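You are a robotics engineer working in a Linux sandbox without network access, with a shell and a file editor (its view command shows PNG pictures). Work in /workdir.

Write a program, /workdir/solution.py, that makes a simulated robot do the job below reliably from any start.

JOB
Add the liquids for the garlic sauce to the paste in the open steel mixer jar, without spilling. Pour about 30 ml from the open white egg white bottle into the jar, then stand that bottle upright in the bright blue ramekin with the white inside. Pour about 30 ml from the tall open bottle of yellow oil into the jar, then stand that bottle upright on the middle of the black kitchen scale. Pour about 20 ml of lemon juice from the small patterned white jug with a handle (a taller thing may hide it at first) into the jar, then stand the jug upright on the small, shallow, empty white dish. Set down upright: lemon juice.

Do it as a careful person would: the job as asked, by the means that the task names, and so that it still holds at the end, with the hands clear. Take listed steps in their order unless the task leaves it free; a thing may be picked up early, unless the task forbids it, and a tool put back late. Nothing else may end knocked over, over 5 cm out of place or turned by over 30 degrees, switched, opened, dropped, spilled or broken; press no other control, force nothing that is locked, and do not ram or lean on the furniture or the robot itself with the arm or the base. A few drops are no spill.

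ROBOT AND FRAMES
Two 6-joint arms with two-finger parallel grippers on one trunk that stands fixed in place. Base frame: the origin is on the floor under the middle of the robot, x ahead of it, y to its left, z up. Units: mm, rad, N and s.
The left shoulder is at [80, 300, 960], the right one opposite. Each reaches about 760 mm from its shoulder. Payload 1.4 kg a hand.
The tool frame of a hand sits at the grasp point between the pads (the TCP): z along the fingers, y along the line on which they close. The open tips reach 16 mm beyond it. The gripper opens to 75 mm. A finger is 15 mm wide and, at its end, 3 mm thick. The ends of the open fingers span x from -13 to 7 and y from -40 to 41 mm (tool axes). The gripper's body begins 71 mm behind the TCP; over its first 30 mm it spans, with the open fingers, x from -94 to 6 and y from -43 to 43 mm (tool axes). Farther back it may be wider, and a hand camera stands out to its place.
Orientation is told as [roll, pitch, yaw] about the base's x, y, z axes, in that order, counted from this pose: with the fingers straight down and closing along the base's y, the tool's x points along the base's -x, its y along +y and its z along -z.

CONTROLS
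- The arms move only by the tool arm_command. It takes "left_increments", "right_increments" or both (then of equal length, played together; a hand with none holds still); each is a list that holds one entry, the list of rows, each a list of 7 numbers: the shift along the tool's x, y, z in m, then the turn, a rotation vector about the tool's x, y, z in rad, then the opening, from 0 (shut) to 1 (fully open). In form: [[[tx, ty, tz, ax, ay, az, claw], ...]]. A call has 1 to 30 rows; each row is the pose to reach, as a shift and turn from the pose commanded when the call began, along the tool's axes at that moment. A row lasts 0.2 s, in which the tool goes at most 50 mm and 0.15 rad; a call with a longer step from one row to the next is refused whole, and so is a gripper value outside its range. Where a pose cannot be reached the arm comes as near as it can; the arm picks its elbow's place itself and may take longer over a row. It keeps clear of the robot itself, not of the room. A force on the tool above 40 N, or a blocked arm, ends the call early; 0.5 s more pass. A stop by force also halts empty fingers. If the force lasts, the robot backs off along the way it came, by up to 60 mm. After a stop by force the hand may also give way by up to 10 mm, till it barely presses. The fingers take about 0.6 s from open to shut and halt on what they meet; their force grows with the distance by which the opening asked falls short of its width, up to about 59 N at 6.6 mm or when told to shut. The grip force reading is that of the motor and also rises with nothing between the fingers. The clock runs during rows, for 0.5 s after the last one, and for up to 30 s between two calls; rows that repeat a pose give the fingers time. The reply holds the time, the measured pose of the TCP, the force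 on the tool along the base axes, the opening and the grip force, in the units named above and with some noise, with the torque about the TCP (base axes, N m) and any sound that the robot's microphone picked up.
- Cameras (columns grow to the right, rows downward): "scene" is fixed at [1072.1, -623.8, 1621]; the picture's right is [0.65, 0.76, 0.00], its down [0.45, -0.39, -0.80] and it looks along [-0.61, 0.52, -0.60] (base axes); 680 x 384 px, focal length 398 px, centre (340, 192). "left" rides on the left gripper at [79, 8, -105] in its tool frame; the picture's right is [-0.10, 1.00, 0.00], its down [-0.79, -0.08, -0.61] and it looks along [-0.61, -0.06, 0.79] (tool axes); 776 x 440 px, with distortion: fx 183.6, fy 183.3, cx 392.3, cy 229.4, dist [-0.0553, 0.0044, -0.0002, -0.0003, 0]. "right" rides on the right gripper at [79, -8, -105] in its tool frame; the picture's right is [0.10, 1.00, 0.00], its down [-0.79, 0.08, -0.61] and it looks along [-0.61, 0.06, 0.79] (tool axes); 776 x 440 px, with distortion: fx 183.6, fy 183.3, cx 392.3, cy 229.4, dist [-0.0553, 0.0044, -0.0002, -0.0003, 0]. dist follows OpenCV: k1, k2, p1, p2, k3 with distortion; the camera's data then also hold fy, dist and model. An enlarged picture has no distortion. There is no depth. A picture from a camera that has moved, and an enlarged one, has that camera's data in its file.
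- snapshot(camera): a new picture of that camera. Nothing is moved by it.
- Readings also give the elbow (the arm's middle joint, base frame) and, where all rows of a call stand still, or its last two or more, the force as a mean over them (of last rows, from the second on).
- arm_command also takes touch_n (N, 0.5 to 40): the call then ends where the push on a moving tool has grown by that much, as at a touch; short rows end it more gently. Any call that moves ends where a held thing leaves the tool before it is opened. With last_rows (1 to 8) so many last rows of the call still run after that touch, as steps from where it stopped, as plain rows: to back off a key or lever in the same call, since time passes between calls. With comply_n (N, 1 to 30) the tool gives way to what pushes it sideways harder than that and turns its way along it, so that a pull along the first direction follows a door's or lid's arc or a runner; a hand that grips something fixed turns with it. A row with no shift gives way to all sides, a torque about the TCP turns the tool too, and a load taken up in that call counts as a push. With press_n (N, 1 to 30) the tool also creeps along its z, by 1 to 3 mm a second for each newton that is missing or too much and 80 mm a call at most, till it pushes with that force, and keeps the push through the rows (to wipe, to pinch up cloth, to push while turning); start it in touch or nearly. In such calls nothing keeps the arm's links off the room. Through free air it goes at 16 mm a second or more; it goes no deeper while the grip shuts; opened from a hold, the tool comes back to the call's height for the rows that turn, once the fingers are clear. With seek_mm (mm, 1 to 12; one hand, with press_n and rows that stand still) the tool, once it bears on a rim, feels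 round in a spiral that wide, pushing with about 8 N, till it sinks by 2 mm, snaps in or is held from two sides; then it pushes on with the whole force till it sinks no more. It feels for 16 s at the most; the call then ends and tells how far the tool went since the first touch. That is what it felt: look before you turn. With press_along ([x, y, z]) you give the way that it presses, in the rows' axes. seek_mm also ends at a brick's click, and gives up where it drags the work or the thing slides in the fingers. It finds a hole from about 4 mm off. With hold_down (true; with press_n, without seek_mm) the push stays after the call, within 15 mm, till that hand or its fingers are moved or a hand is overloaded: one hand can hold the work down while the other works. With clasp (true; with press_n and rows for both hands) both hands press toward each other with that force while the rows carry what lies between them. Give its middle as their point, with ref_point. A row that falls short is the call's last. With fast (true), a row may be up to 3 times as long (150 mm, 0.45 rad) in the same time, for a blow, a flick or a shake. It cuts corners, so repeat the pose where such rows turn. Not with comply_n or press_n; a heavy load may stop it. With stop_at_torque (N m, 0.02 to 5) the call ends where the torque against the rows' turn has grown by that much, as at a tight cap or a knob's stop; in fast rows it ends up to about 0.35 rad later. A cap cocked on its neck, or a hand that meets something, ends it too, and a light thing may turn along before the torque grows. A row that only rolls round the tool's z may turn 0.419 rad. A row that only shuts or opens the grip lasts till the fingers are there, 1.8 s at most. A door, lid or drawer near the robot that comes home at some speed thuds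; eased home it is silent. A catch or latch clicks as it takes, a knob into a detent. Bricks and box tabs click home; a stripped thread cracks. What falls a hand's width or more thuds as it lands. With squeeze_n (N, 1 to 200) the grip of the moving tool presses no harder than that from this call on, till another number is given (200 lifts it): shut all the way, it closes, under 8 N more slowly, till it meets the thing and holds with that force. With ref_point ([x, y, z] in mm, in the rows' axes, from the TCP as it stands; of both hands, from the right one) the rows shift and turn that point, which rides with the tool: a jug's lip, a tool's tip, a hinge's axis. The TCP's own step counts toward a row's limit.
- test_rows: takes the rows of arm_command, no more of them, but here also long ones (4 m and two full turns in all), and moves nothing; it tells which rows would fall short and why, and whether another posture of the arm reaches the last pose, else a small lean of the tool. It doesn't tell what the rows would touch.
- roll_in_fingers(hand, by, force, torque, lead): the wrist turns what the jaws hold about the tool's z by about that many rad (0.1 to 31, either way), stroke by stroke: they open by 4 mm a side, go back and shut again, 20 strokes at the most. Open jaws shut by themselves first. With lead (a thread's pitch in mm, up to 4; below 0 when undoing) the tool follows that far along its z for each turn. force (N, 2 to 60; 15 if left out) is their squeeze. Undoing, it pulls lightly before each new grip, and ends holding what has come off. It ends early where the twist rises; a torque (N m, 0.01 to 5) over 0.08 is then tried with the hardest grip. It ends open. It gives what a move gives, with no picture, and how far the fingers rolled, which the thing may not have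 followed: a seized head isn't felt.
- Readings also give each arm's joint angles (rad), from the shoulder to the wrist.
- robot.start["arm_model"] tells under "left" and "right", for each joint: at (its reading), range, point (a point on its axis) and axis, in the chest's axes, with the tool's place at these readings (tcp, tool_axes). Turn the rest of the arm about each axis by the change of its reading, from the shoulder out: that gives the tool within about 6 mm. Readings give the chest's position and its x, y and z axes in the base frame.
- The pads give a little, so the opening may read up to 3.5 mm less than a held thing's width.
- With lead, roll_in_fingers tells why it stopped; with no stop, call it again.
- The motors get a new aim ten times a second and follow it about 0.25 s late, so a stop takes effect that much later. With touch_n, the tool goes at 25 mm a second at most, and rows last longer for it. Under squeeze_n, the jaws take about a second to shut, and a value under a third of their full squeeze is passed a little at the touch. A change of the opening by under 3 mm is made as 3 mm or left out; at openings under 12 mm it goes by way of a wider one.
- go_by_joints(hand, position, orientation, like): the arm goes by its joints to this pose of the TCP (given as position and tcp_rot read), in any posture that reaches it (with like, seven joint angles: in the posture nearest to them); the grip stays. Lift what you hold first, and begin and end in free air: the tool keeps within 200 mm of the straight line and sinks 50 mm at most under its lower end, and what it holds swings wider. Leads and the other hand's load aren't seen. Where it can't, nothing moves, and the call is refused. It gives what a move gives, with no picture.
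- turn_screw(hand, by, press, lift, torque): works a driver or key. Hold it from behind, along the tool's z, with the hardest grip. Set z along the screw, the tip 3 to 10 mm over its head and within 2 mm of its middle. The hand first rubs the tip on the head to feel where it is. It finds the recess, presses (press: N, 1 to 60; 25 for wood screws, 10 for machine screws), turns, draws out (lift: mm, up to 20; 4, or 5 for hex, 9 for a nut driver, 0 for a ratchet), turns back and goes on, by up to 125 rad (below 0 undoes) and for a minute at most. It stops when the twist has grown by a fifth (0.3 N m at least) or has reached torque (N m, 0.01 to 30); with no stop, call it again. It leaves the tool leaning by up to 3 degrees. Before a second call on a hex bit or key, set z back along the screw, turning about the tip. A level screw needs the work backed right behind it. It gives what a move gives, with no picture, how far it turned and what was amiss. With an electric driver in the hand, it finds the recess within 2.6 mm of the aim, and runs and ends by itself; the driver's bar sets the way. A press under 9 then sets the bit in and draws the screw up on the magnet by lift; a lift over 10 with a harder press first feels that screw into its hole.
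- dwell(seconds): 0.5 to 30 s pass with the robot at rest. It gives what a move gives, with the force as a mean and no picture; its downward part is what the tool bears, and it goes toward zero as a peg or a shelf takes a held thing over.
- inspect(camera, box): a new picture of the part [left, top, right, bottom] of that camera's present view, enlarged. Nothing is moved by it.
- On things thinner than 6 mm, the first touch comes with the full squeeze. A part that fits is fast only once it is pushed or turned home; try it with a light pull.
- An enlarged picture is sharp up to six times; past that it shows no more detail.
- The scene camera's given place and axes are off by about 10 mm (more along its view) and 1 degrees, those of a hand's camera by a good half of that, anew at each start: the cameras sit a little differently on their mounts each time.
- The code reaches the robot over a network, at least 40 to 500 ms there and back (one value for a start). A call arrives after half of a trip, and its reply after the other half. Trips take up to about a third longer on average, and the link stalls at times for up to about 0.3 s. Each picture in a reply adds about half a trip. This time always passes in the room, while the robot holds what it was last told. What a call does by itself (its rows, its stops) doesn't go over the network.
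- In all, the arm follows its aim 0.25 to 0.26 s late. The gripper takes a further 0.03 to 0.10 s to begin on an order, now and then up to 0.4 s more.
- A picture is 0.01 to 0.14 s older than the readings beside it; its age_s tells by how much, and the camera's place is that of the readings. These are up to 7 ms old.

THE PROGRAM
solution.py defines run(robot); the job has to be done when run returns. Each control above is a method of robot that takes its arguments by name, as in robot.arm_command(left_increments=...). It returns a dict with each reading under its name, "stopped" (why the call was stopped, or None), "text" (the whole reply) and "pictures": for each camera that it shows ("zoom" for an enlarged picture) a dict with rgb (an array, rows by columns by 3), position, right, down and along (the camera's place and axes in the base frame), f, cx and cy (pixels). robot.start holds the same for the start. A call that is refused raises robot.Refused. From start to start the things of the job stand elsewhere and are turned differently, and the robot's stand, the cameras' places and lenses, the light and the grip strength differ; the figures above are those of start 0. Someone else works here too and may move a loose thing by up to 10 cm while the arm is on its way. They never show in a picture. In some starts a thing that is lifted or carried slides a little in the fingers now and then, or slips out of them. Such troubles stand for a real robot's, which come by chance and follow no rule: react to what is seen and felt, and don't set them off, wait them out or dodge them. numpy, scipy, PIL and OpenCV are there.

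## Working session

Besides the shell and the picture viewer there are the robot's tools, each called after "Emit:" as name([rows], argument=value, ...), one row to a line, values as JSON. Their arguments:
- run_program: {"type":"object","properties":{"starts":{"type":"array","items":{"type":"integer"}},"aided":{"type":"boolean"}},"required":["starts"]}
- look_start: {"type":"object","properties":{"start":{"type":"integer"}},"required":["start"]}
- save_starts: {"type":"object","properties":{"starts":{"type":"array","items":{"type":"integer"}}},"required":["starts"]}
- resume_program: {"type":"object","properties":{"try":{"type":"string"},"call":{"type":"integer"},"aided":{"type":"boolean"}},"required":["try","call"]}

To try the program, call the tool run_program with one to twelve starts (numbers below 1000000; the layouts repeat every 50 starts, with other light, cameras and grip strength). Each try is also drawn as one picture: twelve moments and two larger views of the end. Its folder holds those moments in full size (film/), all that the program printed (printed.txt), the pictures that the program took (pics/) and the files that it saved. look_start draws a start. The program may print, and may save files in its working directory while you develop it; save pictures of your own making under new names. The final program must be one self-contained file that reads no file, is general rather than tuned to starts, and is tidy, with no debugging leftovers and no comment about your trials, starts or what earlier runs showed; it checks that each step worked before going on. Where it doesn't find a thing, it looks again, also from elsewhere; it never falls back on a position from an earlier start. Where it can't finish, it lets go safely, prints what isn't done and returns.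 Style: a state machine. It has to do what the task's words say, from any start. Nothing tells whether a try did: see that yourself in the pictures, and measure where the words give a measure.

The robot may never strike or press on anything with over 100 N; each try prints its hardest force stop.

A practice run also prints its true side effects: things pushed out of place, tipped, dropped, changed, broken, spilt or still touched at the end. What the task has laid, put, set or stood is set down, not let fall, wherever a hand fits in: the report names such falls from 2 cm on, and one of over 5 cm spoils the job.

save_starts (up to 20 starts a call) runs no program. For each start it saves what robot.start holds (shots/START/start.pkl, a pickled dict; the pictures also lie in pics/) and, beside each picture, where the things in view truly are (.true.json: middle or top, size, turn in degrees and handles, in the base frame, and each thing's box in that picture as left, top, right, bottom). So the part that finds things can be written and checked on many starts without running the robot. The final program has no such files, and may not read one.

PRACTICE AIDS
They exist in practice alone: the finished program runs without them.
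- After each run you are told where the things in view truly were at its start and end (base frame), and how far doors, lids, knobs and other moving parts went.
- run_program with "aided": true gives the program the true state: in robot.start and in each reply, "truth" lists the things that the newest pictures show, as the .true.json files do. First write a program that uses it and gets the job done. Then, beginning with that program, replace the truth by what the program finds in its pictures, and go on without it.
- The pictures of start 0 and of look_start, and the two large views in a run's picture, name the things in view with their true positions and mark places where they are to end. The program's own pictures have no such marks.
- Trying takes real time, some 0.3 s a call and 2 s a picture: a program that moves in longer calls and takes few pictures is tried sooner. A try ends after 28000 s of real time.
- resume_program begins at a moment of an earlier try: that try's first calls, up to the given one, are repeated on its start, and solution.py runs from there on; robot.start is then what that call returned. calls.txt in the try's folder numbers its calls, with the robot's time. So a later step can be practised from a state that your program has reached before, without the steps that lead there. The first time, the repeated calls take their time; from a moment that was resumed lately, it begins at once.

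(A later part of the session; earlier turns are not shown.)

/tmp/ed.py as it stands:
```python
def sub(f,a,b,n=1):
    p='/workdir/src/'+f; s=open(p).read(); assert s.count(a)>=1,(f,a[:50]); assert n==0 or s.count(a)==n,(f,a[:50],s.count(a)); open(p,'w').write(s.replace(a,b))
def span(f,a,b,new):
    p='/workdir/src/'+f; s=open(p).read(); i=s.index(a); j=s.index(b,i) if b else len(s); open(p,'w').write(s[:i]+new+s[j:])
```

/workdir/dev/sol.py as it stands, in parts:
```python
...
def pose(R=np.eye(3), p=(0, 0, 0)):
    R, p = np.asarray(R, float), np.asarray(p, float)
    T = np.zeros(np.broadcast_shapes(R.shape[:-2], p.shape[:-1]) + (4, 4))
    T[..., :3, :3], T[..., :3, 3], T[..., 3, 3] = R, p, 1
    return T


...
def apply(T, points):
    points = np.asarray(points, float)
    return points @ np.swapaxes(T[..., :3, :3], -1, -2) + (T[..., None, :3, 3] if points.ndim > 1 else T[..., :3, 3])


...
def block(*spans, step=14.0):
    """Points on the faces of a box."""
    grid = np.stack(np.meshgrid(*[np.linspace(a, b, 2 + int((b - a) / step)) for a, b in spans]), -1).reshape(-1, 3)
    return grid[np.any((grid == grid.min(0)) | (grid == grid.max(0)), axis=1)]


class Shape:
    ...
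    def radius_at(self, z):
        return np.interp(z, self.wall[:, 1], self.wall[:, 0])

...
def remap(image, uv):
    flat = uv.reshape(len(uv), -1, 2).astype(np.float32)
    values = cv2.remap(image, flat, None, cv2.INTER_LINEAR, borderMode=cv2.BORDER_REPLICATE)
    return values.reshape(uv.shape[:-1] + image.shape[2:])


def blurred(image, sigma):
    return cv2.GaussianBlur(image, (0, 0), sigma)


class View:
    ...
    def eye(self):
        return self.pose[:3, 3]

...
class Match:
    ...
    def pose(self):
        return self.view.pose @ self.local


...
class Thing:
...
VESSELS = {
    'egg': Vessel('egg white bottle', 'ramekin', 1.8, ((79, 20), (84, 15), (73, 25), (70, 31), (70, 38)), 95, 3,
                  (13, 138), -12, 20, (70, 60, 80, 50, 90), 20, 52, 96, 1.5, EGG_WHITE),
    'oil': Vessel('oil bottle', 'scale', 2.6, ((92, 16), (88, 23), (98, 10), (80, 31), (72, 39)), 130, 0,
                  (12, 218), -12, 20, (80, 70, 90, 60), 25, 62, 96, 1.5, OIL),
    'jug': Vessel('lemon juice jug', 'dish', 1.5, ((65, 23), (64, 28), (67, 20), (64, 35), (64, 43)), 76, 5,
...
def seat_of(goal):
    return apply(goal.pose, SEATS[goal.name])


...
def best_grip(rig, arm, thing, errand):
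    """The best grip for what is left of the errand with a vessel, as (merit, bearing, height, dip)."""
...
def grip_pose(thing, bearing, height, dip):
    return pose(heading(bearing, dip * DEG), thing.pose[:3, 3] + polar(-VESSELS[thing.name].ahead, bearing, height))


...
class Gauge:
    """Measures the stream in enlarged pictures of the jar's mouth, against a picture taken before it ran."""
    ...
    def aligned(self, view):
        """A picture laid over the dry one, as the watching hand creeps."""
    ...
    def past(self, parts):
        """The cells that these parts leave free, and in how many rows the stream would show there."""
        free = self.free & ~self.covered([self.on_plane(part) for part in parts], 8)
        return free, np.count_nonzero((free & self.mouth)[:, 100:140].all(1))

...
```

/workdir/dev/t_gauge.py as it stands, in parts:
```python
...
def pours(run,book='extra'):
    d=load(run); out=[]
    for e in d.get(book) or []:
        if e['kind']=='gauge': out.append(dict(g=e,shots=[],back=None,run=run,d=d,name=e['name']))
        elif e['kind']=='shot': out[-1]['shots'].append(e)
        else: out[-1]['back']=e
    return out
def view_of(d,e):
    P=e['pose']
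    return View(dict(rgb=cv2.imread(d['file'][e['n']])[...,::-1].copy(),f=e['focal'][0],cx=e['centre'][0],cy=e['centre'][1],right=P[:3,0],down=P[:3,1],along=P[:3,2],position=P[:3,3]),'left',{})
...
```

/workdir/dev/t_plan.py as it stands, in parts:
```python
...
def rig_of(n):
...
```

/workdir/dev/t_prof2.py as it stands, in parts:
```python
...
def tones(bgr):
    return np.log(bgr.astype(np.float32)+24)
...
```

View /workdir/pics/b.png

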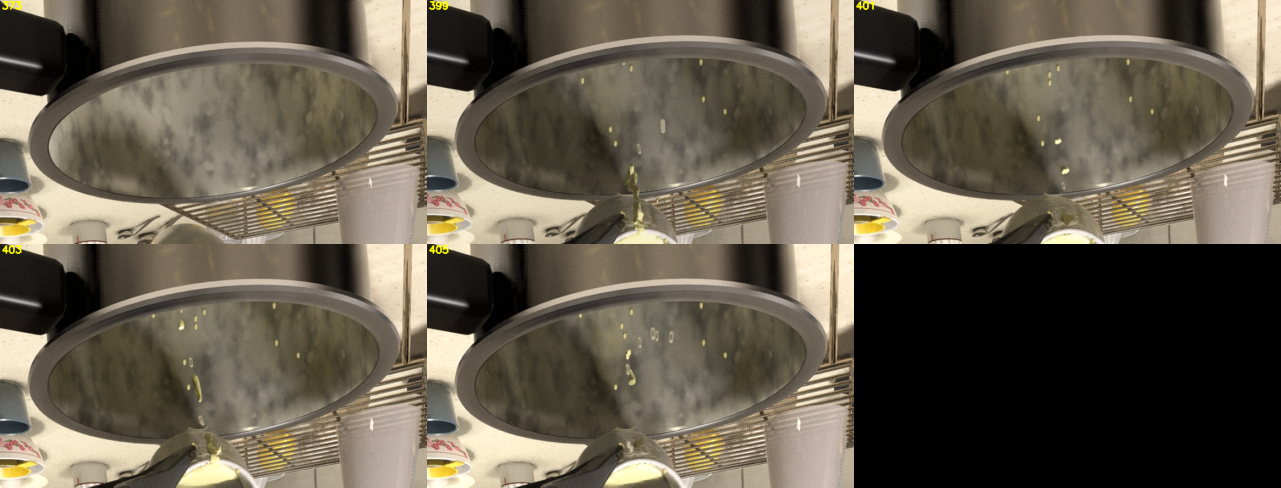

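View /workdir/pics/a.png

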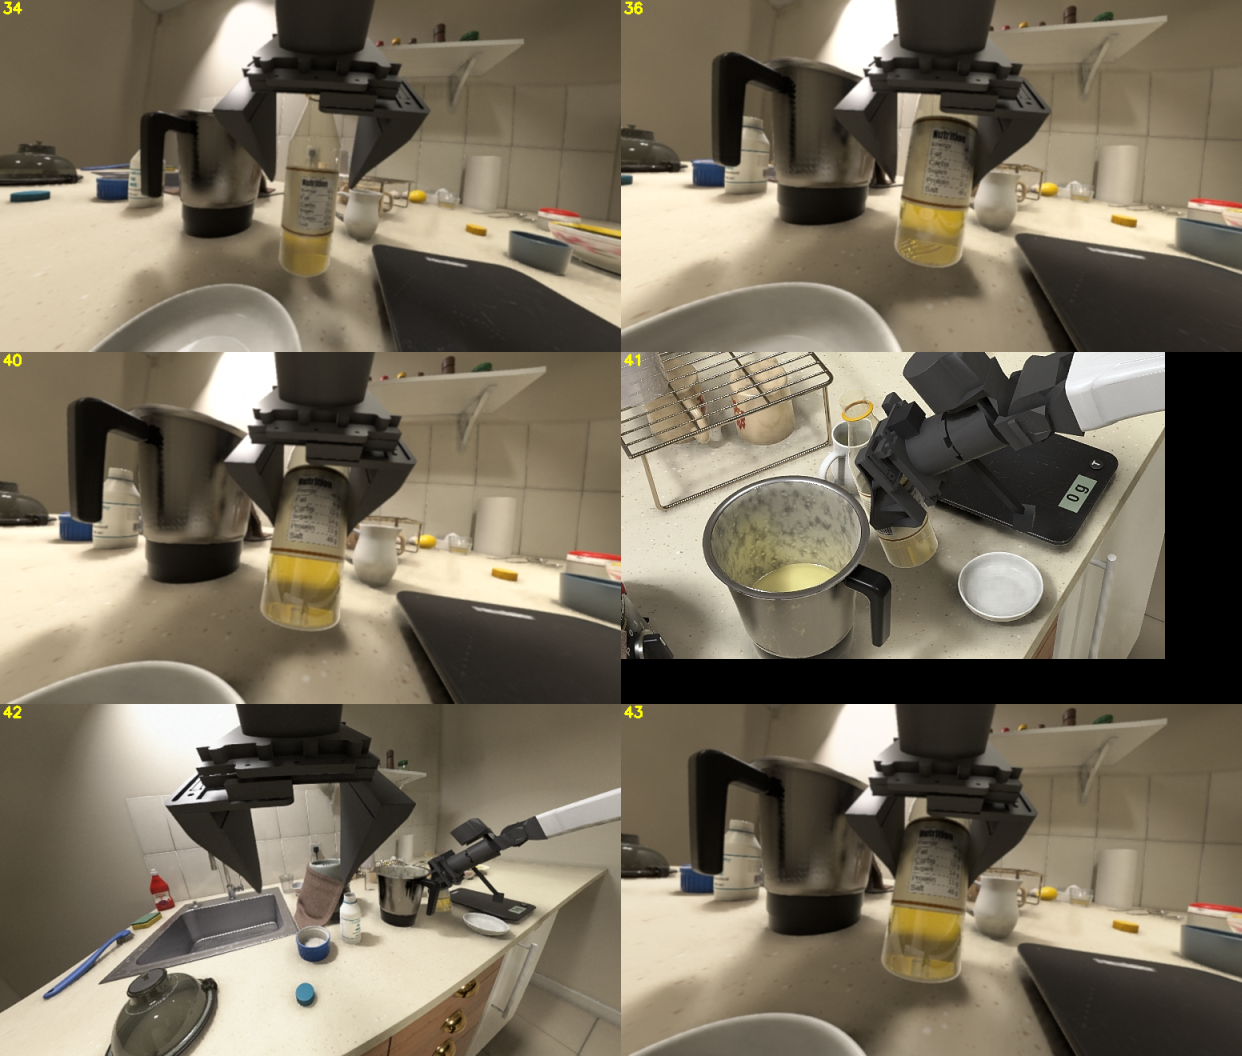

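```bash
cd /workdir/dev; cat ../src/25_robot_shape.py; sed -n 70,304p ../src/60_plan.py; grep -n "'oil'" -A6 ../src/20_shapes.py | head -30
```

```text
# ---------------------------------------------------------------- shape of the robot

FULL_OPENING = 75.0
# Along a finger: tool z, how far its back reaches in x, and its thickness.
FINGER = np.array([(16, -8, 3), (4, -19, 4.8), (-8, -30, 7.2), (-20, -42, 11.8), (-33, -55, 17), (-46, -85, 22), (-58, -94, 24)], float)


def hand_parts(hand, opening, step=18):
    """Points on the convex parts of a hand, in its tool frame: two fingers, palm, motor and camera."""
    sections = FINGER if step > 12 else np.vstack([FINGER, along(FINGER, step)[0]])
    fingers = [np.array([(x, side * (opening / 2 + y), z) for z, back, thick in sections for y in (0, thick)
                         for x in np.linspace(7, back, 2 + int((7 - back) / step))]) for side in (1, -1)]
    palm = block((-95, 7), (-43, 43), (-87, -62), step=step)
    motor = polar(30.0, np.arange(10)[:, None] * math.pi / 5, np.linspace(-90, -190, 5)).reshape(-1, 3) - 44 * X
    camera = np.vstack([block((74, 103), (-11, 11), (-135, -106)), [(x, 0, -122) for x in range(-10, 75, 14)]])
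    return [*fingers, palm, motor, camera + 9 * SIDE[hand] * Y]


def finger_outline(opening):
    """The edges of both fingers that their own camera sees against the room."""
    wires = []
    for side in 1, -1:
        inner = [(back, side * (opening / 2 + 0.03 * (16 - z)), z) for z, back, _ in FINGER[3::-1]]
        outer = [(7, side * (opening / 2 + thick), z) for z, _, thick in FINGER[:6]]
        wires.append((np.array(inner + [(7, side * opening / 2, 16)] + outer) - [0.5, 0, 4.5], ANY, 0))
    return Shape([(0, 0), (0, 1)], wires=wires)


def link_parts(links):
    """Points round the upper arm, the forearm and the wrist."""
    ball = unit(block((-1, 1), (-1, 1), (-1, 1), step=2))
    return [(np.linspace(a, b, count)[:, None] + radius * ball).reshape(-1, 3)
            for a, b, radius, count in zip(links, links[1:], (45, 40, 36), (9, 9, 3))]


def inward(arm, T):
    return unit((arm_base(arm.hand) - T[:3, 3]) * [1, 1, 0])


def lift_off(arm, T, goal):
    """The poses that lift a thing off the counter, or out of its goal."""
    if np.linalg.norm(T[:2, 3] - goal.pose[:2, 3]) < 45:
        return [raised(T, 50)]
    return [raised(T, 10), shift(35 * Z + 10 * inward(arm, T)) @ T]


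class Space:
    """Tells how much room an arm has, with a given thing in its hand, among the things and the other arm."""

    def __init__(self, rig, arm, but=(), held=None, in_hand=None, opening=FULL_OPENING, also=()):
        self.arm, self.held, self.in_hand, self.opening = arm, held, in_hand, opening
        stands = [arm_base(hand) + circle(55, z) for hand in SIDE for z in range(-100, 51, 15)]
        parts = [part for thing in rig.world.others(held, *but) for part in thing.parts()]
        self.obstacles = cKDTree(np.vstack([*stands, *parts, *rig.other(arm).parts(), *also]))
        self.hand = np.vstack(hand_parts(arm.hand, opening))
        self.load = apply(in_hand, np.vstack(held.shape.parts)[::2]) if held else np.zeros((0, 3))

    def distance(self, points):
        return self.obstacles.query(points, distance_upper_bound=AMPLE + 45)[0].min(-1)

    def room(self, poses):
        """The least gap at each pose, up to AMPLE; below 0 where the arm can't take the pose."""
        q, spare = self.arm.joints(poses)
        if spare.min() < -0.03:
            return np.minimum(spare * 100, -1)
        links = self.arm.calibration.chain(self.arm.hand, q)[1]
        forearm = np.linspace(links[:, 1], links[:, 2], 8, axis=1)
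        hand = apply(poses, self.hand)
        gaps = [self.distance(np.concatenate([hand, apply(poses, self.load)], 1)), hand[..., 2].min(1) - COUNTER + 12,
                self.distance(np.concatenate([forearm, links[:, 3:]], 1)) - 38, 16 + spare * 200]
        return np.minimum(np.min(gaps, 0), AMPLE)

    def room_along(self, poses):
        return self.room(densely(poses)).min()

    def route(self, start, goal):
        """The poses to go through: straight if there is room, else rising and drawing in on the way."""
        def aside(T, rise, draw):
            return shift(Z * max(0, rise - T[2, 3]) + draw * inward(self.arm, T)) @ T

        ends = self.room(np.array([start, goal]))
        options = [] if self.held else [[start, *self.arm.swing_to(self.arm.joints(goal)[0])]]
        for rise in 0, *np.arange(min(start[2, 3], goal[2, 3]) + 50, 1330, 50):
            for draw_start, draw_goal in (0, 0), (90, 0), (0, 90), (90, 90):
                options.append([start, aside(start, rise, 0), aside(start, rise, draw_start),
                                aside(goal, rise, draw_goal), aside(goal, rise, 0), goal])
                options.append([start, aside(start, rise, draw_start), aside(goal, rise, draw_goal), goal])
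        options.sort(key=lambda poses: np.linalg.norm(np.diff(np.array(poses)[:, :3, 3], axis=0), axis=1).sum())
        best = -np.inf, None
        for poses in options:
            path = densely(poses)
            apart = [np.linalg.norm(path[:, :3, 3] - T[:3, 3], axis=1) for T in (start, goal)]
            wanted = np.minimum(np.minimum(*(room - 3 + 0.08 * far for room, far in zip(ends, apart))), 25)
            room = self.room(path)
            if (room >= wanted).all() and room.min() > 0:
                return poses[1:]
            best = max(best, (room.min() + 0.1 * (room - wanted).min(), poses), key=lambda pair: pair[0])
        return best[1][1:] if best[0] > 9 else self.detour(start, goal, np.clip(ends.min() - 2, 1, 9))

    def detour(self, start, goal, least):
        """Grow ways from both ends through poses picked at random, till two of them meet."""
        dice, trees = np.random.default_rng(0), ([[start]], [[goal]])
        for _ in range(900):
            via = nudged(dice.choice(between(start, goal)), dice.uniform([-160, -140, 0, 0, 0, -0.7], [30, 140, 160, 0, 0, 0.7]))
            if self.room(via[None])[0] > least + 4:
                for tree in trees:
                    ways = sorted(tree, key=lambda way: 40 * len(way) + np.linalg.norm(difference(way[-1], via) * MM_PER_STEP))
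                    tree += itertools.islice((way + [via] for way in ways[:3] if self.room_along([way[-1], via]) > least), 1)
                if all(tree[-1][-1] is via for tree in trees):
                    return trees[0][-1][1:] + trees[1][-1][-2::-1]
        return None


class Pour:
    """One way to tip a held vessel over the jar: toward a bearing, over the place of its rim that lies at spin."""

    def __init__(self, space, jar, bearing, spin, nearer, gap):
        self.space, self.jar, self.vessel = space, jar, VESSELS[space.held.name]
        self.bearing, self.spin, self.nearer, self.gap = bearing, spin, nearer, gap
        self.lip = polar(self.vessel.lip[0], spin, self.vessel.lip[1])

    def tools(self, tilts):
        """The tool's poses at these tilts: the lip comes over the jar before anything can run, as low as clears its rim."""
        space, rim, tilts = self.space, self.jar.pose[:3, 3] + Z * self.jar.shape.height, np.asarray(tilts, float)
        short = self.nearer + 130 * np.maximum(1 - tilts / self.vessel.dry_tilt, 0)
        lip = rim + polar(self.vessel.lead, self.bearing) + short[:, None] * inward(space.arm, self.jar.pose)
        axes = rot(Z, self.bearing) @ rot(Y, tilts * DEG) @ rot(Z, -self.spin)
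        T = pose(axes, lip - axes @ self.lip) @ inv(space.in_hand)
        points = apply(T, np.vstack([space.hand, space.load])) - rim
        beyond = np.clip(np.hypot(points[..., 0], points[..., 1]) - self.jar.shape.radius - 18, 0, 70)
        T[:, 2, 3] += (self.gap - points[..., 2] - beyond).max(1)
        return T

    def tool(self, tilt):
        return self.tools([tilt])[0]

    def stream_gap(self, hand):
        """How far the falling liquid passes from a tree of points on the hand."""
        fall = np.arange(0, 120, 3.0)[:, None]
        axes = rot(Y, np.linspace(self.vessel.steepest - 24, self.vessel.steepest - 6, 3) * DEG) @ rot(Z, -self.spin)
        stream = np.vstack([throw * np.sqrt(fall) * X - fall * Z for throw in (0, 2.5)]) @ axes + self.lip
        return hand.query(apply(self.space.in_hand, stream.reshape(-1, 3)))[0].min()

    def parts(self, tilt):
        """Points on the arm and the vessel at this tilt."""
        arm, T = self.space.arm, self.tool(tilt)
        vessel = [apply(T @ self.space.in_hand, part) for part in self.space.held.shape.parts]
        return arm.calibration.arm_parts(arm.hand, arm.joints(T)[0], 60) + vessel

    def lip_at(self, T):
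        return apply(T @ self.space.in_hand, self.lip)


def looking_from(arm, eye, target):
    """The tool's pose at which its camera is at eye and has the target in the clear, under the fingers."""
    sight = unit(target - eye)
    axes = heading(azimuth(sight), math.asin(-sight[2]) + 3 * DEG)
    return pose(axes, eye - axes @ arm.calibration.mount[arm.hand][:3, 3])


def watching_pose(rig, arm, pour, tried):
    """Where the free hand sees most of the stream against the jar's inside, away from the poses already tried."""
    vessel, rim = pour.vessel, pour.jar.pose[:3, 3] + Z * pour.jar.shape.height
    swept = [part for tilt in np.linspace(vessel.dry_tilt, vessel.steepest - 4, 5) for part in pour.parts(tilt)]
    space = Space(rig, arm, also=swept + pour.parts(0) + pour.parts(vessel.dry_tilt / 2))
    in_the_way = cKDTree(np.vstack(swept + [part for thing in rig.world.others(pour.space.held, pour.jar) for part in thing.parts()]))
    stream = np.r_[pour.lip_at(pour.tool(vessel.steepest - 14))[:2], rim[2]] + np.arange(-64, 45, 4)[:, None] * Z
    homeward = azimuth(arm_base(arm.hand) - rim)
    best = -np.inf, None
    for swing, rise, distance in itertools.product(np.arange(-50, 51, 10) * DEG, np.array([18, 26, 34, 42]) * DEG, (300, 360, 420)):
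        eye = rim + distance * polar(math.cos(rise), homeward + swing, math.sin(rise))
        T, rays = looking_from(arm, eye, rim), unit(eye - stream)
        in_mouth = np.linalg.norm(stream + rays * (rim[2] - stream[:, 2:]) / rays[:, 2:] - rim, axis=1) < 60
        sight_lines = stream[:, None] + rays[:, None] * np.arange(-60, 260, 8)[:, None]
        seen = 4 * np.count_nonzero(in_mouth & (in_the_way.query(sight_lines, distance_upper_bound=20)[0].min(1) > 19))
        room = space.room(T[None])[0]
        cost = 0.02 * distance + 4 * abs(swing) + sum(12 for other in tried if np.linalg.norm(other[:3, 3] - T[:3, 3]) < 90)
        best = max(best, (room - 40 * (room < 18) + 0.7 * min(seen, 48) - cost, T), key=lambda pair: pair[0])
    return best[1]


def handle_bearing(thing):
    return azimuth(-thing.pose[:3, 0])


def best_pour(space, jar):
    """The best way to pour and its merit."""
    vessel, hand = VESSELS[space.held.name], space.arm.hand
    tilts = np.r_[0, vessel.dry_tilt / 2, np.linspace(vessel.dry_tilt, vessel.steepest, 5)]
    fingers = cKDTree(np.vstack(hand_parts(hand, space.opening, 4)))
    ahead = azimuth(inv(space.in_hand)[:3, 2])
    outward = azimuth(jar.pose[:3, 3] - arm_base(hand))
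    options = []
    for side, aside in itertools.product((1, -1), vessel.asides):
        spin = ahead + side * aside * DEG
        if not space.held.shape.tubes or abs(wrap(spin - math.pi)) > 50 * DEG:
            wetting = 0.6 * max(0, 18 - Pour(space, jar, 0, spin, 0, 0).stream_gap(fingers)) + 0.2 * abs(aside - vessel.asides[0])
            crossing = side * SIDE[hand] > 0
            wanted_gap = vessel.gap if crossing or aside > 65 else 20
            for swing, nearer, gap in itertools.product(np.arange(-45, 46, 15) * DEG, (0, 15, 26, 36, 44), (20, 14, 33, 45)):
                cost = wetting + 4 * abs(swing) + vessel.crossing * crossing + 0.003 * nearer ** 2 + 0.2 * abs(gap - wanted_gap)
                options.append((cost, Pour(space, jar, outward + side * (math.pi / 2 + swing), spin, nearer, gap)))
    best = -np.inf, None
    for cost, pour in sorted(options, key=lambda option: option[0]):
        if 20 - cost > best[0] and space.arm.joints(pour.tool(vessel.dry_tilt))[1] > 0:
            poses = pour.tools(tilts)
            room, load = space.room(poses).min(), apply(poses, space.load) - jar.pose[:3, 3]
            behind = np.max(load[..., 0] - 60, where=load[..., 2] < jar.shape.height + 45, initial=0)
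            best = max(best, (min(room, 20) - cost - 0.08 * behind - 30 * (room < 8), pour), key=lambda pair: pair[0])
    return best


def seat_of(goal):
    return apply(goal.pose, SEATS[goal.name])


def best_placing(rig, arm, thing, in_hand, goal):
    """The best pose of the vessel on its goal and its merit."""
    carrying = Space(rig, arm, (goal,), thing, in_hand, 60)
    leaving = Space(rig, arm, (thing, goal))
    seat = seat_of(goal)
    outward = azimuth(seat - arm_base(arm.hand))
    best = -np.inf, None
    for swing in sorted(np.arange(-80, 81, 10) * DEG, key=abs):
        if AMPLE - 8 * abs(swing) > best[0]:
            stand = pose(rot(Z, outward + swing - azimuth(inv(in_hand)[:3, 2])), seat)
            T = stand @ inv(in_hand)
            room = min(carrying.room_along([raised(T, 80), T]), leaving.room_along([T, drawn_back(T, 65)]))
            best = max(best, (room - 8 * abs(swing), stand), key=lambda pair: pair[0])
    return best


def pushed_handle(thing, bearing, overshoot):
    """The jug's pose once the open fingers have gone this far past it, and by what angle they have turned its handle."""
    off = wrap(handle_bearing(thing) - bearing)
    push = abs(off) - (58 - 0.6 * overshoot) * DEG
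    if not thing.shape.tubes or push < 0 or abs(off) > 160 * DEG:
        return thing.pose, 0.0
    return shift(rot(Z, bearing) @ [8 * push, 12 * push * np.sign(off), 0]) @ thing.pose @ pose(rot(Z, -np.sign(off) * push)), push


def best_grip(rig, arm, thing, errand):
    """The best grip for what is left of the errand with a vessel, as (merit, bearing, height, dip)."""
    vessel, things = VESSELS[thing.name], rig.world.things
    space = Space(rig, arm, (thing,))
    outward = azimuth(thing.pose[:3, 3] - arm_base(arm.hand))
    options = []
    for rank, (height, dip) in enumerate(vessel.grips):
        for swing in np.arange(-70, 71, 5) * DEG:
            T = grip_pose(thing, outward + swing, height, dip)
            turned, push = pushed_handle(thing, outward + swing, OVERSHOOT / 2)
            path = [drawn_back(T, STANDOFF), T, shift(turned[:3, 3] - thing.pose[:3, 3]) @ T, *lift_off(arm, T, things[vessel.goal])]
            room = min(space.room_along(path), 24)
            cost = 6 * abs(swing) + 9 * push + 50 * (push > 75 * DEG) + 30 * (room < 6)
            options.append((room - cost, rank, (outward + swing, height, dip), inv(T) @ pose(turned[:3, :3], thing.pose[:3, 3])))
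    best = -np.inf, 0.0, 0.0, 0.0
    for rank in range(len(vessel.grips)):
        merit, _, grip, in_hand = max((option for option in options if option[1] == rank), key=lambda option: option[0])
        if merit - rank > best[0]:
            carrying = Space(rig, arm, (), thing, in_hand, 2 * thing.shape.radius_at(grip[1]))
            pouring = best_pour(carrying, things['jar'])[0] if 'pour' in errand else 20
            placing = best_placing(rig, arm, thing, in_hand, things[vessel.goal])[0]
            best = max(best, (merit - rank + pouring - 20 + min(placing - 20, 0), *grip))
    return best


def grip_pose(thing, bearing, height, dip):
    return pose(heading(bearing, dip * DEG), thing.pose[:3, 3] + polar(-VESSELS[thing.name].ahead, bearing, height))


110:    'oil': Shape(
111-        [(28, 0), (30.8, 6), (30.8, 138), (13.5, 192), (13.5, 218)], [(4, 190, ANY)],
112-        [(28.5, 0.5, ANY, 0), (31, 44.6, BROWN, 2.5), (31, 110, BROWN, 2.5), (15.2, 201, YELLOW, 3)],
113-        paint=[('yellow', 30.8, 20), ('yellow', 30.8, 33)]),
114-    'jug': Shape(
115-        [(22, 0), (23, 3), (28.7, 22), (29.8, 29), (28.8, 38), (24.9, 55), (23.7, 64), (24.4, 80)], [(2, 70, ANY)],
116-        [(22.2, 0.5, ANY, 0), (23.5, 79.5, LIGHTER, 2.5)], [(spout(23.5), LIGHTER, 2.5)],
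```

```bash
cd /workdir/dev; grep -h " grip " ../runs/02[3-9]*/notes.txt ../runs/030*/notes.txt | awk '{print $(NF-1),$NF}' | sort | uniq -c; grep -l " grip .* 72 39\| grip .* 70 38\| grip .* 80 31\| grip .* 70 31" ../runs/0[23]*/notes.txt; cat replay.py util.py
```

```text
     14 64 28
      5 64 35
      3 64 43
     29 65 23
      1 67 20
      2 72 39
      3 73 25
     27 79 20
      9 80 31
      9 84 15
      9 88 23
     23 92 16
../runs/020_start13/notes.txt
../runs/021_start28/notes.txt
../runs/022_start6/notes.txt
../runs/026_start25/notes.txt
../runs/026_start62/notes.txt
../runs/026_start78/notes.txt
../runs/027_start15/notes.txt
../runs/027_start16/notes.txt
../runs/027_start4/notes.txt
../runs/029_start26/notes.txt
../runs/030_start24/notes.txt
../runs/030_start56/notes.txt
../runs/030_start65/notes.txt
"""Rebuild views of a logged run."""
from util import *
import os
def load(run):
    d=pickle.load(open(run+'/log.pkl','rb')); L=d['log']
    files=[f for f in sorted(glob.glob(run+'/pics/*.png')) if not f.split('/')[-1].startswith('000')]
    ns=[n for n,e in enumerate(L) if n and e['r'].get('pictures') for _ in e['r']['pictures']]
    d['file']=dict(zip(ns,files)); return d
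def world_of(d,n):
    L=d['log']; s=dict(L[0]['r']); s['pictures']={c:dict(p,rgb=np.zeros((8,8,3),np.uint8)) for c,p in s['pictures'].items()}
    w=World(s); w.calibration.errors=d['errors']; tr={}
    for e in L[:n+1]:
        for t in e['r'].get('truth') or []: tr[t['name']]=t
    for k,t in w.things.items():
        if NAMES[k] in tr: t.pose=true_pose(tr,k)
    return w
def view_at(d,w,n):
    L=d['log']; r=[e['r'] for e in L[:n] if 'left_joint angles' in e['r']][-1]
    p=dict(next(iter(L[n]['r']['pictures'].values())),rgb=cv2.imread(d['file'][n])[...,::-1].copy())
    v=View(p,L[n]['kw']['camera'],{h:(joint_angles(r,h),r[h+'_gripper_width']) for h in SIDE}); v.pose=w.calibration.camera(v); return v
from sol import *
from data import *
from mont import mont
import time
np.set_printoptions(precision=2, suppress=True, linewidth=170)
NAMES={'egg':'egg white bottle','oil':'oil bottle','jug':'lemon juice jug','jar':'steel mixer jar','ramekin':'ramekin','dish':'dip dish','scale':'kitchen scale'}
def true_pose(truth,k):
    t=truth[NAMES[k]]; c=np.array(t['centre'],float); yaw=math.radians(t['yaw']); c[2]=t['foot_top_z'][0]
    if k=='jar': c-=polar(16.,yaw)
    if k=='jug': c-=polar(15.,yaw); yaw+=math.pi
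    if k=='scale': yaw+=math.pi/2
    return pose(rot(Z,yaw),c)
def draw(view,items,scale=1,crop=None,step=2.5):
    im=view.rgb[...,::-1].copy()
    if crop is not None: x0,y0,x1,y1=crop; im=im[y0:y1,x0:x1]
    else: x0=y0=0
    im=cv2.resize(im,None,fx=scale,fy=scale,interpolation=cv2.INTER_CUBIC)
    for shape,T,*col in items:
        rows=shape.edges(apply(inv(T),view.eye),step); uv=view.pixels(apply(T,rows[:,:3]))
        for p in (uv-[x0,y0]+0.5)*scale-0.5:
            if np.abs(p).max()<5000: cv2.circle(im,tuple(np.round(p*4).astype(int)),4,col[0] if col else (0,0,255),-1,cv2.LINE_AA,2)
    return im
def closeup(view,shape,T,size=420,step=3,extra=()):
    rows=shape.edges(apply(inv(T),view.eye),3); uv=view.pixels(apply(T,rows[:,:3]))
    c=(uv.min(0)+uv.max(0))/2; r=(uv.max(0)-uv.min(0)).max()*0.58+3
    x0,y0=np.maximum(c-r,0).astype(int); x1,y1=np.minimum(c+r,view.size).astype(int)
    if x1<=x0+2 or y1<=y0+2: return np.zeros((size,size,3),np.uint8)
    im=draw(view,[(shape,T),*extra],size/(2*r+1),(x0,y0,x1,y1),step)
    return im if view.camera=='scene' else im[::-1,::-1].copy()
```

```bash
cd /workdir/dev; cat > /tmp/c.py <<'E'
import sys; sys.path.insert(0,'/workdir/dev')
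from util import *
for k,v in VESSELS.items():
    th=Thing(k); th.pose=np.eye(4)
    for h,d in v.grips:
        T=grip_pose(th,0,h,d)
        out=[]
        for xm in (-95,-85,-75):
            pts=apply(T,block((xm,7),(-43,43),(-87,-62),step=2))
            m=pts[:,2]<th.shape.height
            g=(np.hypot(pts[:,0],pts[:,1])-th.shape.radius_at(np.clip(pts[:,2],1,th.shape.height-1)))
            g=np.hypot(np.maximum(g,0),np.maximum(pts[:,2]-th.shape.height,0))+np.minimum(g,0)*m
            out.append(g.min())
        print(k,h,d,np.round(out,1))
E
python3 /tmp/c.py; for f in ../runs/02[2-9]*/notes.txt ../runs/030*/notes.txt; do awk -v f=$f '/ grip /{g=$(NF-1)" "$NF; on=1} on&&/sight oil/{s=$0} on&&/ first /{ if (g=="80 31"||g=="72 39"||g=="88 23") print substr(f,9,14),g,"|",s,"|",$0; on=0}' $f; done | cut -c1-190
```

```text
egg 79 20 [30.5 30.5 30.5]
egg 84 15 [36.4 36.4 36.4]
egg 73 25 [23.7 23.7 23.7]
egg 70 31 [16.7 16.7 16.7]
egg 70 38 [10.7 10.7 10.7]
oil 92 16 [19.9 20.5 20.5]
oil 88 23 [ 6.5  9.9 10.8]
oil 98 10 [25.2 25.2 25.2]
oil 80 31 [-9.3 -6.4 -4. ]
oil 72 39 [-19.9 -19.9 -19.8]
jug 65 23 [38.3 38.3 38.3]
jug 64 28 [37.4 37.4 37.4]
jug 67 20 [39.4 39.4 39.4]
jug 64 35 [37. 37. 37.]
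jug 64 43 [36.9 36.9 36.9]
023_start53/no 88 23 |  38 sight oil 0.60 0.66 [-0.9  0.4 -0.8 -0.2  0.3 -0. ] |  38 first 0.59 0.66 [-0.5  0.5 -0.  -0.3  0.4 -0. ]
023_start53/no 88 23 |  70 sight oil 0.60 0.66 [ 0.2 -2.2 -0.1 -0.4 -0.1  0. ] |  70 first 0.61 0.66 [ 0.4 -0.7 -0.  -0.5 -0.1  0. ]
025_start153/n 88 23 |  39 sight oil 0.59 0.66 [ 0.1 -2.7 -0.2 -0.4 -0.1  0. ] |  39 first 0.60 0.65 [ 0.5 -0.7 -0.1 -0.7 -0.  -0. ]
025_start8/not 88 23 | 134 sight oil 0.58 0.68 [ 0.5  0.3  0.6 -0.2  0.2 -0. ] | 134 first 0.59 0.68 [-0.  -0.1 -0.  -0.3  0.3 -0. ]
026_start152/n 88 23 |  72 sight oil 0.60 0.66 [-0.2 -0.1  0.5 -0.5  0.3  0. ] |  72 first 0.60 0.65 [ 0.  -0.5 -0.  -0.7  0.3  0. ]
026_start25/no 80 31 | 139 sight oil 0.44 0.63 [-1.   0.5  0.8  0.5  1.1  0. ] | 139 first 0.61 0.60 [-2.7 -0.   0.4 -0.6  4.2 -0. ]
026_start62/no 80 31 |  41 sight oil 0.55 0.54 [ 1.8  2.   2.3 -0.2  1.4 -0. ] |  41 first 0.67 0.53 [-3.   1.1 -0.  -0.2  4.1 -0. ]
026_start78/no 72 39 |  43 sight oil 0.40 0.55 [5.9 4.6 3.7 0.  0.  0. ] |  46 first 0.38 0.59 [ 6.2  2.8  3.7  0.  -0.   0. ]
027_start15/no 80 31 | 139 sight oil 0.50 0.62 [ 0.3  1.6  1.6 -0.8  1.8 -0. ] | 139 first 0.62 0.59 [-2.2  0.3 -0.  -1.8  3.5 -0. ]
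027_start16/no 80 31 | 149 sight oil 0.53 0.63 [-0.8  1.3  0.4 -0.   1.7 -0. ] | 149 first 0.64 0.61 [-2.5  1.4  0.  -0.4  3.8 -0. ]
027_start20/no 88 23 | 142 sight oil 0.61 0.68 [ 0.   0.2  1.2 -0.5 -0.  -0. ] | 142 first 0.61 0.68 [-0.4  0.6 -0.  -0.7 -0.  -0. ]
027_start21/no 88 23 | 145 sight oil 0.58 0.68 [ 0.3 -1.8  0.5 -0.4  0.1 -0. ] | 145 first 0.58 0.68 [-0.  -0.2 -0.  -0.5  0.1 -0. ]
027_start4/not 80 31 | 148 sight oil 0.45 0.62 [ 1.3  0.2 -0.4 -0.2  1.5 -0. ] | 148 first 0.51 0.61 [-2.6  1.5  0.2  0.5  4.1 -0. ]
029_start26/no 88 23 | 133 sight oil 0.54 0.63 [-1.   1.7  0.7 -0.2  1.1  0. ] | 133 first 0.56 0.62 [-0.2  1.  -0.1 -0.2  1.4  0. ]
030_start24/no 80 31 | 152 sight oil 0.51 0.60 [-1.4  3.2  1.8 -0.1  1.5 -0. ] | 152 first 0.62 0.60 [-4.2 -3.8 -1.1 -3.2  3.3 -0. ]
030_start26/no 88 23 | 156 sight oil 0.52 0.66 [-0.4 -0.9  0.8  0.1  1.  -0. ] | 156 first 0.54 0.65 [-0.2  1.6 -0.1  0.1  1.5 -0. ]
030_start56/no 80 31 |  77 sight oil 0.46 0.59 [ 4.   2.2  0.6 -0.2  0.4 -0. ] |  77 first 0.60 0.60 [-7.3 -0.8 -1.2 -1.3  4.6 -0. ]
030_start65/no 80 31 |  41 sight oil 0.58 0.62 [-1.1  1.   0.8 -0.3  2.2 -0. ] |  41 first 0.64 0.61 [-3.9 -1.  -0.5 -1.8  4.4 -0. ]
```

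```bash
cd /workdir/dev; cat t_plan.py; cat t_slips.py | head -30
```

```text
from util import *
import sys
class Fake:
    def __init__(s,start): s.start=start
def rig_of(n):
    s,tr=load_shot(n); g=Rig(Fake(s))
    for k,th in g.world.things.items():
        if NAMES[k] in tr: th.pose=true_pose(tr,k)
    for h,a in g.arms.items(): a.q=np.array(LOOKOUTS[0])
    o=true_pose(tr,'scale')[:3,3]-[480,-350,0]
    cyl=lambda x,y,r0,r1,h: np.vstack([circle(r0+(r1-r0)*z/h,z) for z in np.linspace(0,h,2+h//8)]+[circle(r,h) for r in np.arange(4,r1,8)])+o+[x,y,0]
    g.extra={k:cKDTree(v) for k,v in dict(mixer=cyl(750,150,105,90,196),cap=cyl(450,350,18,18,16),lid=cyl(490,600,85,50,110),salt=cyl(650,-515,30,30,42),rack=block((-134,134),(-144,144),(0,102))@rot(Z,-120*DEG).T+o+[892,-268,0]).items()}
    return g
def near(g,sp,poses,tag):
    P=densely(poses); pts=apply(P,np.vstack([sp.hand,sp.load])).reshape(-1,3)
    return ''.join(f' [{tag} {k} {d:.0f}]' for k,t in g.extra.items() for d in [t.query(pts,distance_upper_bound=40)[0].min()] if d<22)
if __name__=='__main__':
  for n in eval(sys.argv[1]):
    g=rig_of(n); T=g.world.things
    if any(t.pose is None for t in T.values()): print(n,'incomplete',[t.name for t in T.values() if t.pose is None]); continue
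    line=[]
    for k,v in VESSELS.items():
        t0=time.time(); a=g.arms['left' if k=='egg' else 'right']; w=g.other(a); th=T[k]
        m,b,h,d=best_grip(g,a,th,('pour','place')); G=grip_pose(th,b,h,d); gp,cost=pushed_handle(th,b,13); ih=inv(G)@pose(gp[:3,:3],th.pose[:3,3]); op=2*th.shape.radius_at(h)
        way=[drawn_back(G,85),G,shift(polar(7*cost,b))@G,*lift_off(a,G,T[v.goal])]; s0=Space(g,a,(th,))
        room=s0.room_along(way); r=[Space(g,a).route(a.tool,way[0])]; txt=near(g,s0,[a.tool,*(r[0] or []),*way],'grasp')
        a.q=a.joints(lift_off(a,G,T[v.goal])[1])[0]; out=azimuth(th.pose[:3,3]-arm_base(a.hand)); th.pose=a.tool@ih
        sp=Space(g,a,(),th,ih,op); pm,p=best_pour(sp,T['jar']); lm,st=best_placing(g,a,th,ih,T[v.goal])
        if p is None: line.append(k+' NO POUR'); continue
        W=watching_pose(g,w,p,[]); r.append(Space(g,w).route(w.tool,W)); txt+=near(g,Space(g,w),[w.tool,*(r[1] or [W])],'watch'); w.q=w.joints(W)[0]; sp=Space(g,a,(),th,ih,op)
        P=p.tools(np.linspace(0,v.steepest,9)); r+=[sp.route(a.tool,P[0]),sp.route(P[0],raised(st@inv(ih),70))]
        txt+=near(g,sp,[a.tool,*(r[2] or []),*P],'pour')+near(g,sp,[P[0],*(r[3] or []),st@inv(ih)],'place')
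        gap=p.stream_gap(cKDTree(np.vstack(hand_parts(a.hand,op,4))))
        line.append(f"{k} sw{(b-out)/DEG:.0f} d{d} r{room:.0f} a{wrap(p.spin-azimuth(inv(ih)[:3,2]))/DEG:.0f} n{p.nearer} g{p.gap} s{gap:.0f} pm{pm:.0f} lm{lm:.0f} {watching_pose.last}"+''.join(f' NO{i}' for i,x in enumerate(r) if x is None)+txt)
        th.pose=st; a.q=a.joints(drawn_back(st@inv(ih),70))[0]
    print(n,' | '.join(line),flush=True)
from util import *
import glob,os
np.set_printoptions(precision=0,suppress=True,linewidth=200)
for r in sorted(glob.glob('../runs/0*')):
    if not os.path.exists(r+'/log.pkl'): continue
    try: d=pickle.load(open(r+'/log.pkl','rb')); log=d['log'] if isinstance(d,dict) else d
    except Exception: continue
    prev=None
    for n,e in enumerate(log):
        if not isinstance(e,dict) or 'r' not in e: break
        R=e['r']
        if 'kw' in e and R.get('stopped') and 'left the tool' in R['stopped']:
            h='right' if 'right hand' in R['stopped'] else 'left'; rows=np.array(e['kw'][h+'_increments'][0])
            g=next(x['r'] for x in log[n::-1] if x['r'].get(h+'_gripper_width',0)>70)
            t=[(x['centre'],x.get('tilt')) for x in R.get('truth') or [] if x['name']==NAMES['jug']]
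            print(r[8:],n,R['stopped'][11:17],'of',len(rows),'w',prev[h+'_gripper_width'],'F',prev[h+'_finger_force'],'from',np.array(prev[h+'_position'])-g[h+'_position'],'to',np.array(R[h+'_position'])-g[h+'_position'],'steps',np.linalg.norm(rows[:,:3],axis=1)*1000,t)
        if 'left_position' in R: prev=R
```

```bash
cd /workdir/dev; cat > t_oilgrip.py <<'E'
from t_plan import *
v=VESSELS['oil']
for n in range(30):
    g=rig_of(n); T=g.world.things
    if any(t.pose is None for t in T.values()): print(n,'incomplete'); continue
    T['egg'].pose=pose(np.eye(3),seat_of(T['ramekin']))
    out=[]
    for ahead,gr in eval(sys.argv[1]):
        v.ahead=ahead; v.grips=(gr,)
        out.append(best_grip(g,g.arms['right'],T['oil'],('pour','place'))[0])
    print(n,T['oil'].pose[:2,3].round(),T['jar'].pose[:2,3].round(),np.round(out),flush=True)
E
time python3 t_oilgrip.py "[(0,(92,16)),(0,(88,23)),(0,(80,31)),(0,(72,39)),(4,(92,16)),(4,(88,23)),(4,(88,26)),(4,(100,26))]"
```

```text
0 [ 620. -162.] [670. -20.] [ 6. 18. 18. 10.  5. 16. 21. 22.]
1 [ 493. -206.] [520. -20.] [ 9. 19. 21. 20.  9. 19. 20. 22.]
2 [ 537. -210.] [570. -20.] [19. 21. 21. 20. 19. 21. 22. 22.]
3 [ 572. -130.] [543.  11.] [16. 20. 18. 12. 16. 20. 20. 20.]
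4 [ 535. -209.] [570. -20.] [ 4. 15. 21. 20.  5. 14. 21. 22.]
5 [ 520. -158.] [540. -12.] [22. 22. 20. 17. 22. 22. 22. 22.]
6 [ 539. -185.] [570. -20.] [ 5. 18. 20. 20.  5. 16. 20. 22.]
7 [ 545. -208.] [570. -20.] [21. 21. 21. 20. 21. 21. 22. 22.]
8 [ 523. -149.] [570. -20.] [19. 21. 20. 18. 18. 21. 21. 22.]
9 [ 527. -132.] [475.  20.] [ 9. 19. 19. 17.  7. 19. 21. 22.]
10 [ 637. -170.] [646.  -4.] [ 6. 19. 21. 17.  5. 17. 21. 22.]
11 [ 619. -175.] [670. -20.] [22. 22. 20. 13. 22. 22. 22. 22.]
12 [ 626. -199.] [670. -20.] [10. 19. 20. 13.  9. 17. 22. 22.]
13 [ 622. -179.] [591.  -1.] [ 7. 14. 20. 20. 10. 16. 21. 22.]
14 [ 542. -162.] [570. -20.] [22. 22. 20. 17. 22. 22. 22. 22.]
15 [ 551. -173.] [570. -20.] [11. 16. 20. 18. 10. 17. 20. 22.]
16 [ 622. -152.] [635.  19.] [ 9. 18. 21. 16. 12. 17. 21. 21.]
17 [ 503. -139.] [570.  30.] [21. 21. 21. 20. 21. 21. 22. 22.]
18 [ 594. -119.] [479.  10.] [17. 17. 18. 20. 18. 17. 19. 21.]
19 [ 536. -162.] [496.  76.] [20. 20. 21. 20. 20. 20. 21. 21.]
20 [ 637. -165.] [670. -20.] [18. 21. 19. 10. 17. 22. 22. 22.]
21 [ 537. -186.] [463. -32.] [18. 20. 20. 20. 17. 20. 20. 22.]
22 [506. -92.] [570.  80.] [20. 21. 21. 17. 20. 20. 22. 22.]
23 [ 591. -158.] [570. -20.] [16. 16. 16. 14. 16. 16. 18. 19.]
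24 [ 552. -198.] [570. -70.] [10. 13. 18. 16.  9. 16. 18. 20.]
25 [ 624. -154.] [644.   2.] [ 9. 12. 20. 14. 12. 12. 18. 22.]
26 [ 529. -153.] [551.  28.] [ 6. 19. 21. 20.  5. 18. 20. 22.]
27 [ 629. -203.] [670. -20.] [22. 22. 20. 13. 22. 22. 22. 22.]
28 [ 636. -198.] [670. -20.] [ 3. 15. 19. 13.  5. 14. 21. 22.]
29 [ 598. -170.] [570. -20.] [20. 19. 18. 15. 21. 21. 20. 21.]
real	0m54.781s
user	0m54.512s
sys	0m0.148s
```

```bash
cd /workdir/dev; python3 - <<'E'
from ed import *
sub('60_plan.py',"((92, 16), (88, 23), (98, 10), (80, 31), (72, 39)), 130, 0,","((92, 16), (90, 21), (90, 25), (98, 10), (100, 25)), 130, 3,")
E
python3 build.py; cat > /tmp/r.py <<'E'
import sys; sys.path.insert(0,'/workdir/dev')
from t_gauge import *
import sol
def ratio(g,v,parts,off=None):
    g.free,rows=g.past(parts)
    if rows<25: return 0
    if off is not None: v.tones=np.roll(v.tones,off,(0,1))
    detail=lambda im: blurred(im,2)-cv2.blur(im,(41,41))
    try: latest=g.aligned(v)
    except Failed: latest=remap(v.tones[...,0],remap(g.pixels,g.cells+g.drift))
    dry=detail(g.dry); return np.median(np.abs(detail(latest)-dry)[g.free])/np.median(np.abs(dry[g.free]))
for r in sorted(glob.glob('../runs/02[5-7]*')+glob.glob('../runs/030*')):
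    o=[]
    for k,p in enumerate(pours(r)):
        if not p['shots']: continue
        g=Gauge(view_of(p['d'],p['g']),p['g']['jar'],p['g']['lip'],VESSELS[p['name']].liquid.smear); e=p['shots'][-1]
        o.append(f"{p['name']} {ratio(g,view_of(p['d'],e),e['parts']):.2f}/{ratio(g,view_of(p['d'],e),e['parts'],(10,120)):.2f}")
    print(r[8:],*o)
E
python3 /tmp/r.py
```

```text
025_start150 egg 0.26/2.26 egg 0.20/2.10 egg 0.19/1.97
025_start153 jug 0.25/1.30 jug 0.21/1.78 jug 0.39/1.25 jug 0.35/1.66
025_start61 egg 0.15/1.16 oil 0.13/2.45 jug 0.00/0.00
025_start8 egg 0.50/1.49 oil 0.09/2.25 jug 0.09/1.60
026_start152 oil 0.18/2.18 oil 0.16/2.05 oil 0.15/1.93
026_start25 egg 0.24/1.34 oil 0.23/2.20 jug 0.19/1.53
026_start62 jug 0.28/1.68 jug 0.35/1.50 jug 0.19/1.89 jug 0.33/1.42
026_start78 jug 0.20/1.55 jug 0.31/1.50
027_start14 egg 0.24/1.35 oil 0.15/1.98 jug 0.42/1.88
027_start15 egg 0.33/1.30 oil 0.25/1.55 jug 0.54/1.85
027_start16 egg 0.14/1.18 oil 0.30/2.25 jug 0.36/1.74
027_start17 egg 0.30/1.34 oil 0.17/2.13 jug 0.19/2.02
027_start18 egg 0.30/1.25 oil 0.15/2.37 jug 0.29/1.71
027_start20 egg 0.24/1.13 oil 0.15/1.70 jug 0.11/2.00
027_start21 egg 0.31/1.33 oil 0.17/1.77 jug 0.48/1.75
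027_start4 egg 0.31/1.34 oil 0.13/1.75 jug 0.20/2.12
030_start200 egg 0.24/1.88 egg 0.31/1.83
030_start201 egg 0.22/1.76 egg 0.18/1.94
030_start24 egg 0.24/1.27 oil 0.30/2.05 jug 0.55/1.70
030_start250 egg 0.24/1.88 egg 0.30/1.74
030_start26 egg 0.22/1.44 oil 0.14/1.66 jug 0.14/2.27
030_start56 oil 0.19/1.86 jug 0.12/1.89
030_start65 oil 0.20/2.17 jug 0.62/1.48
030_start67 oil 0.13/1.96 jug 0.13/2.03
```

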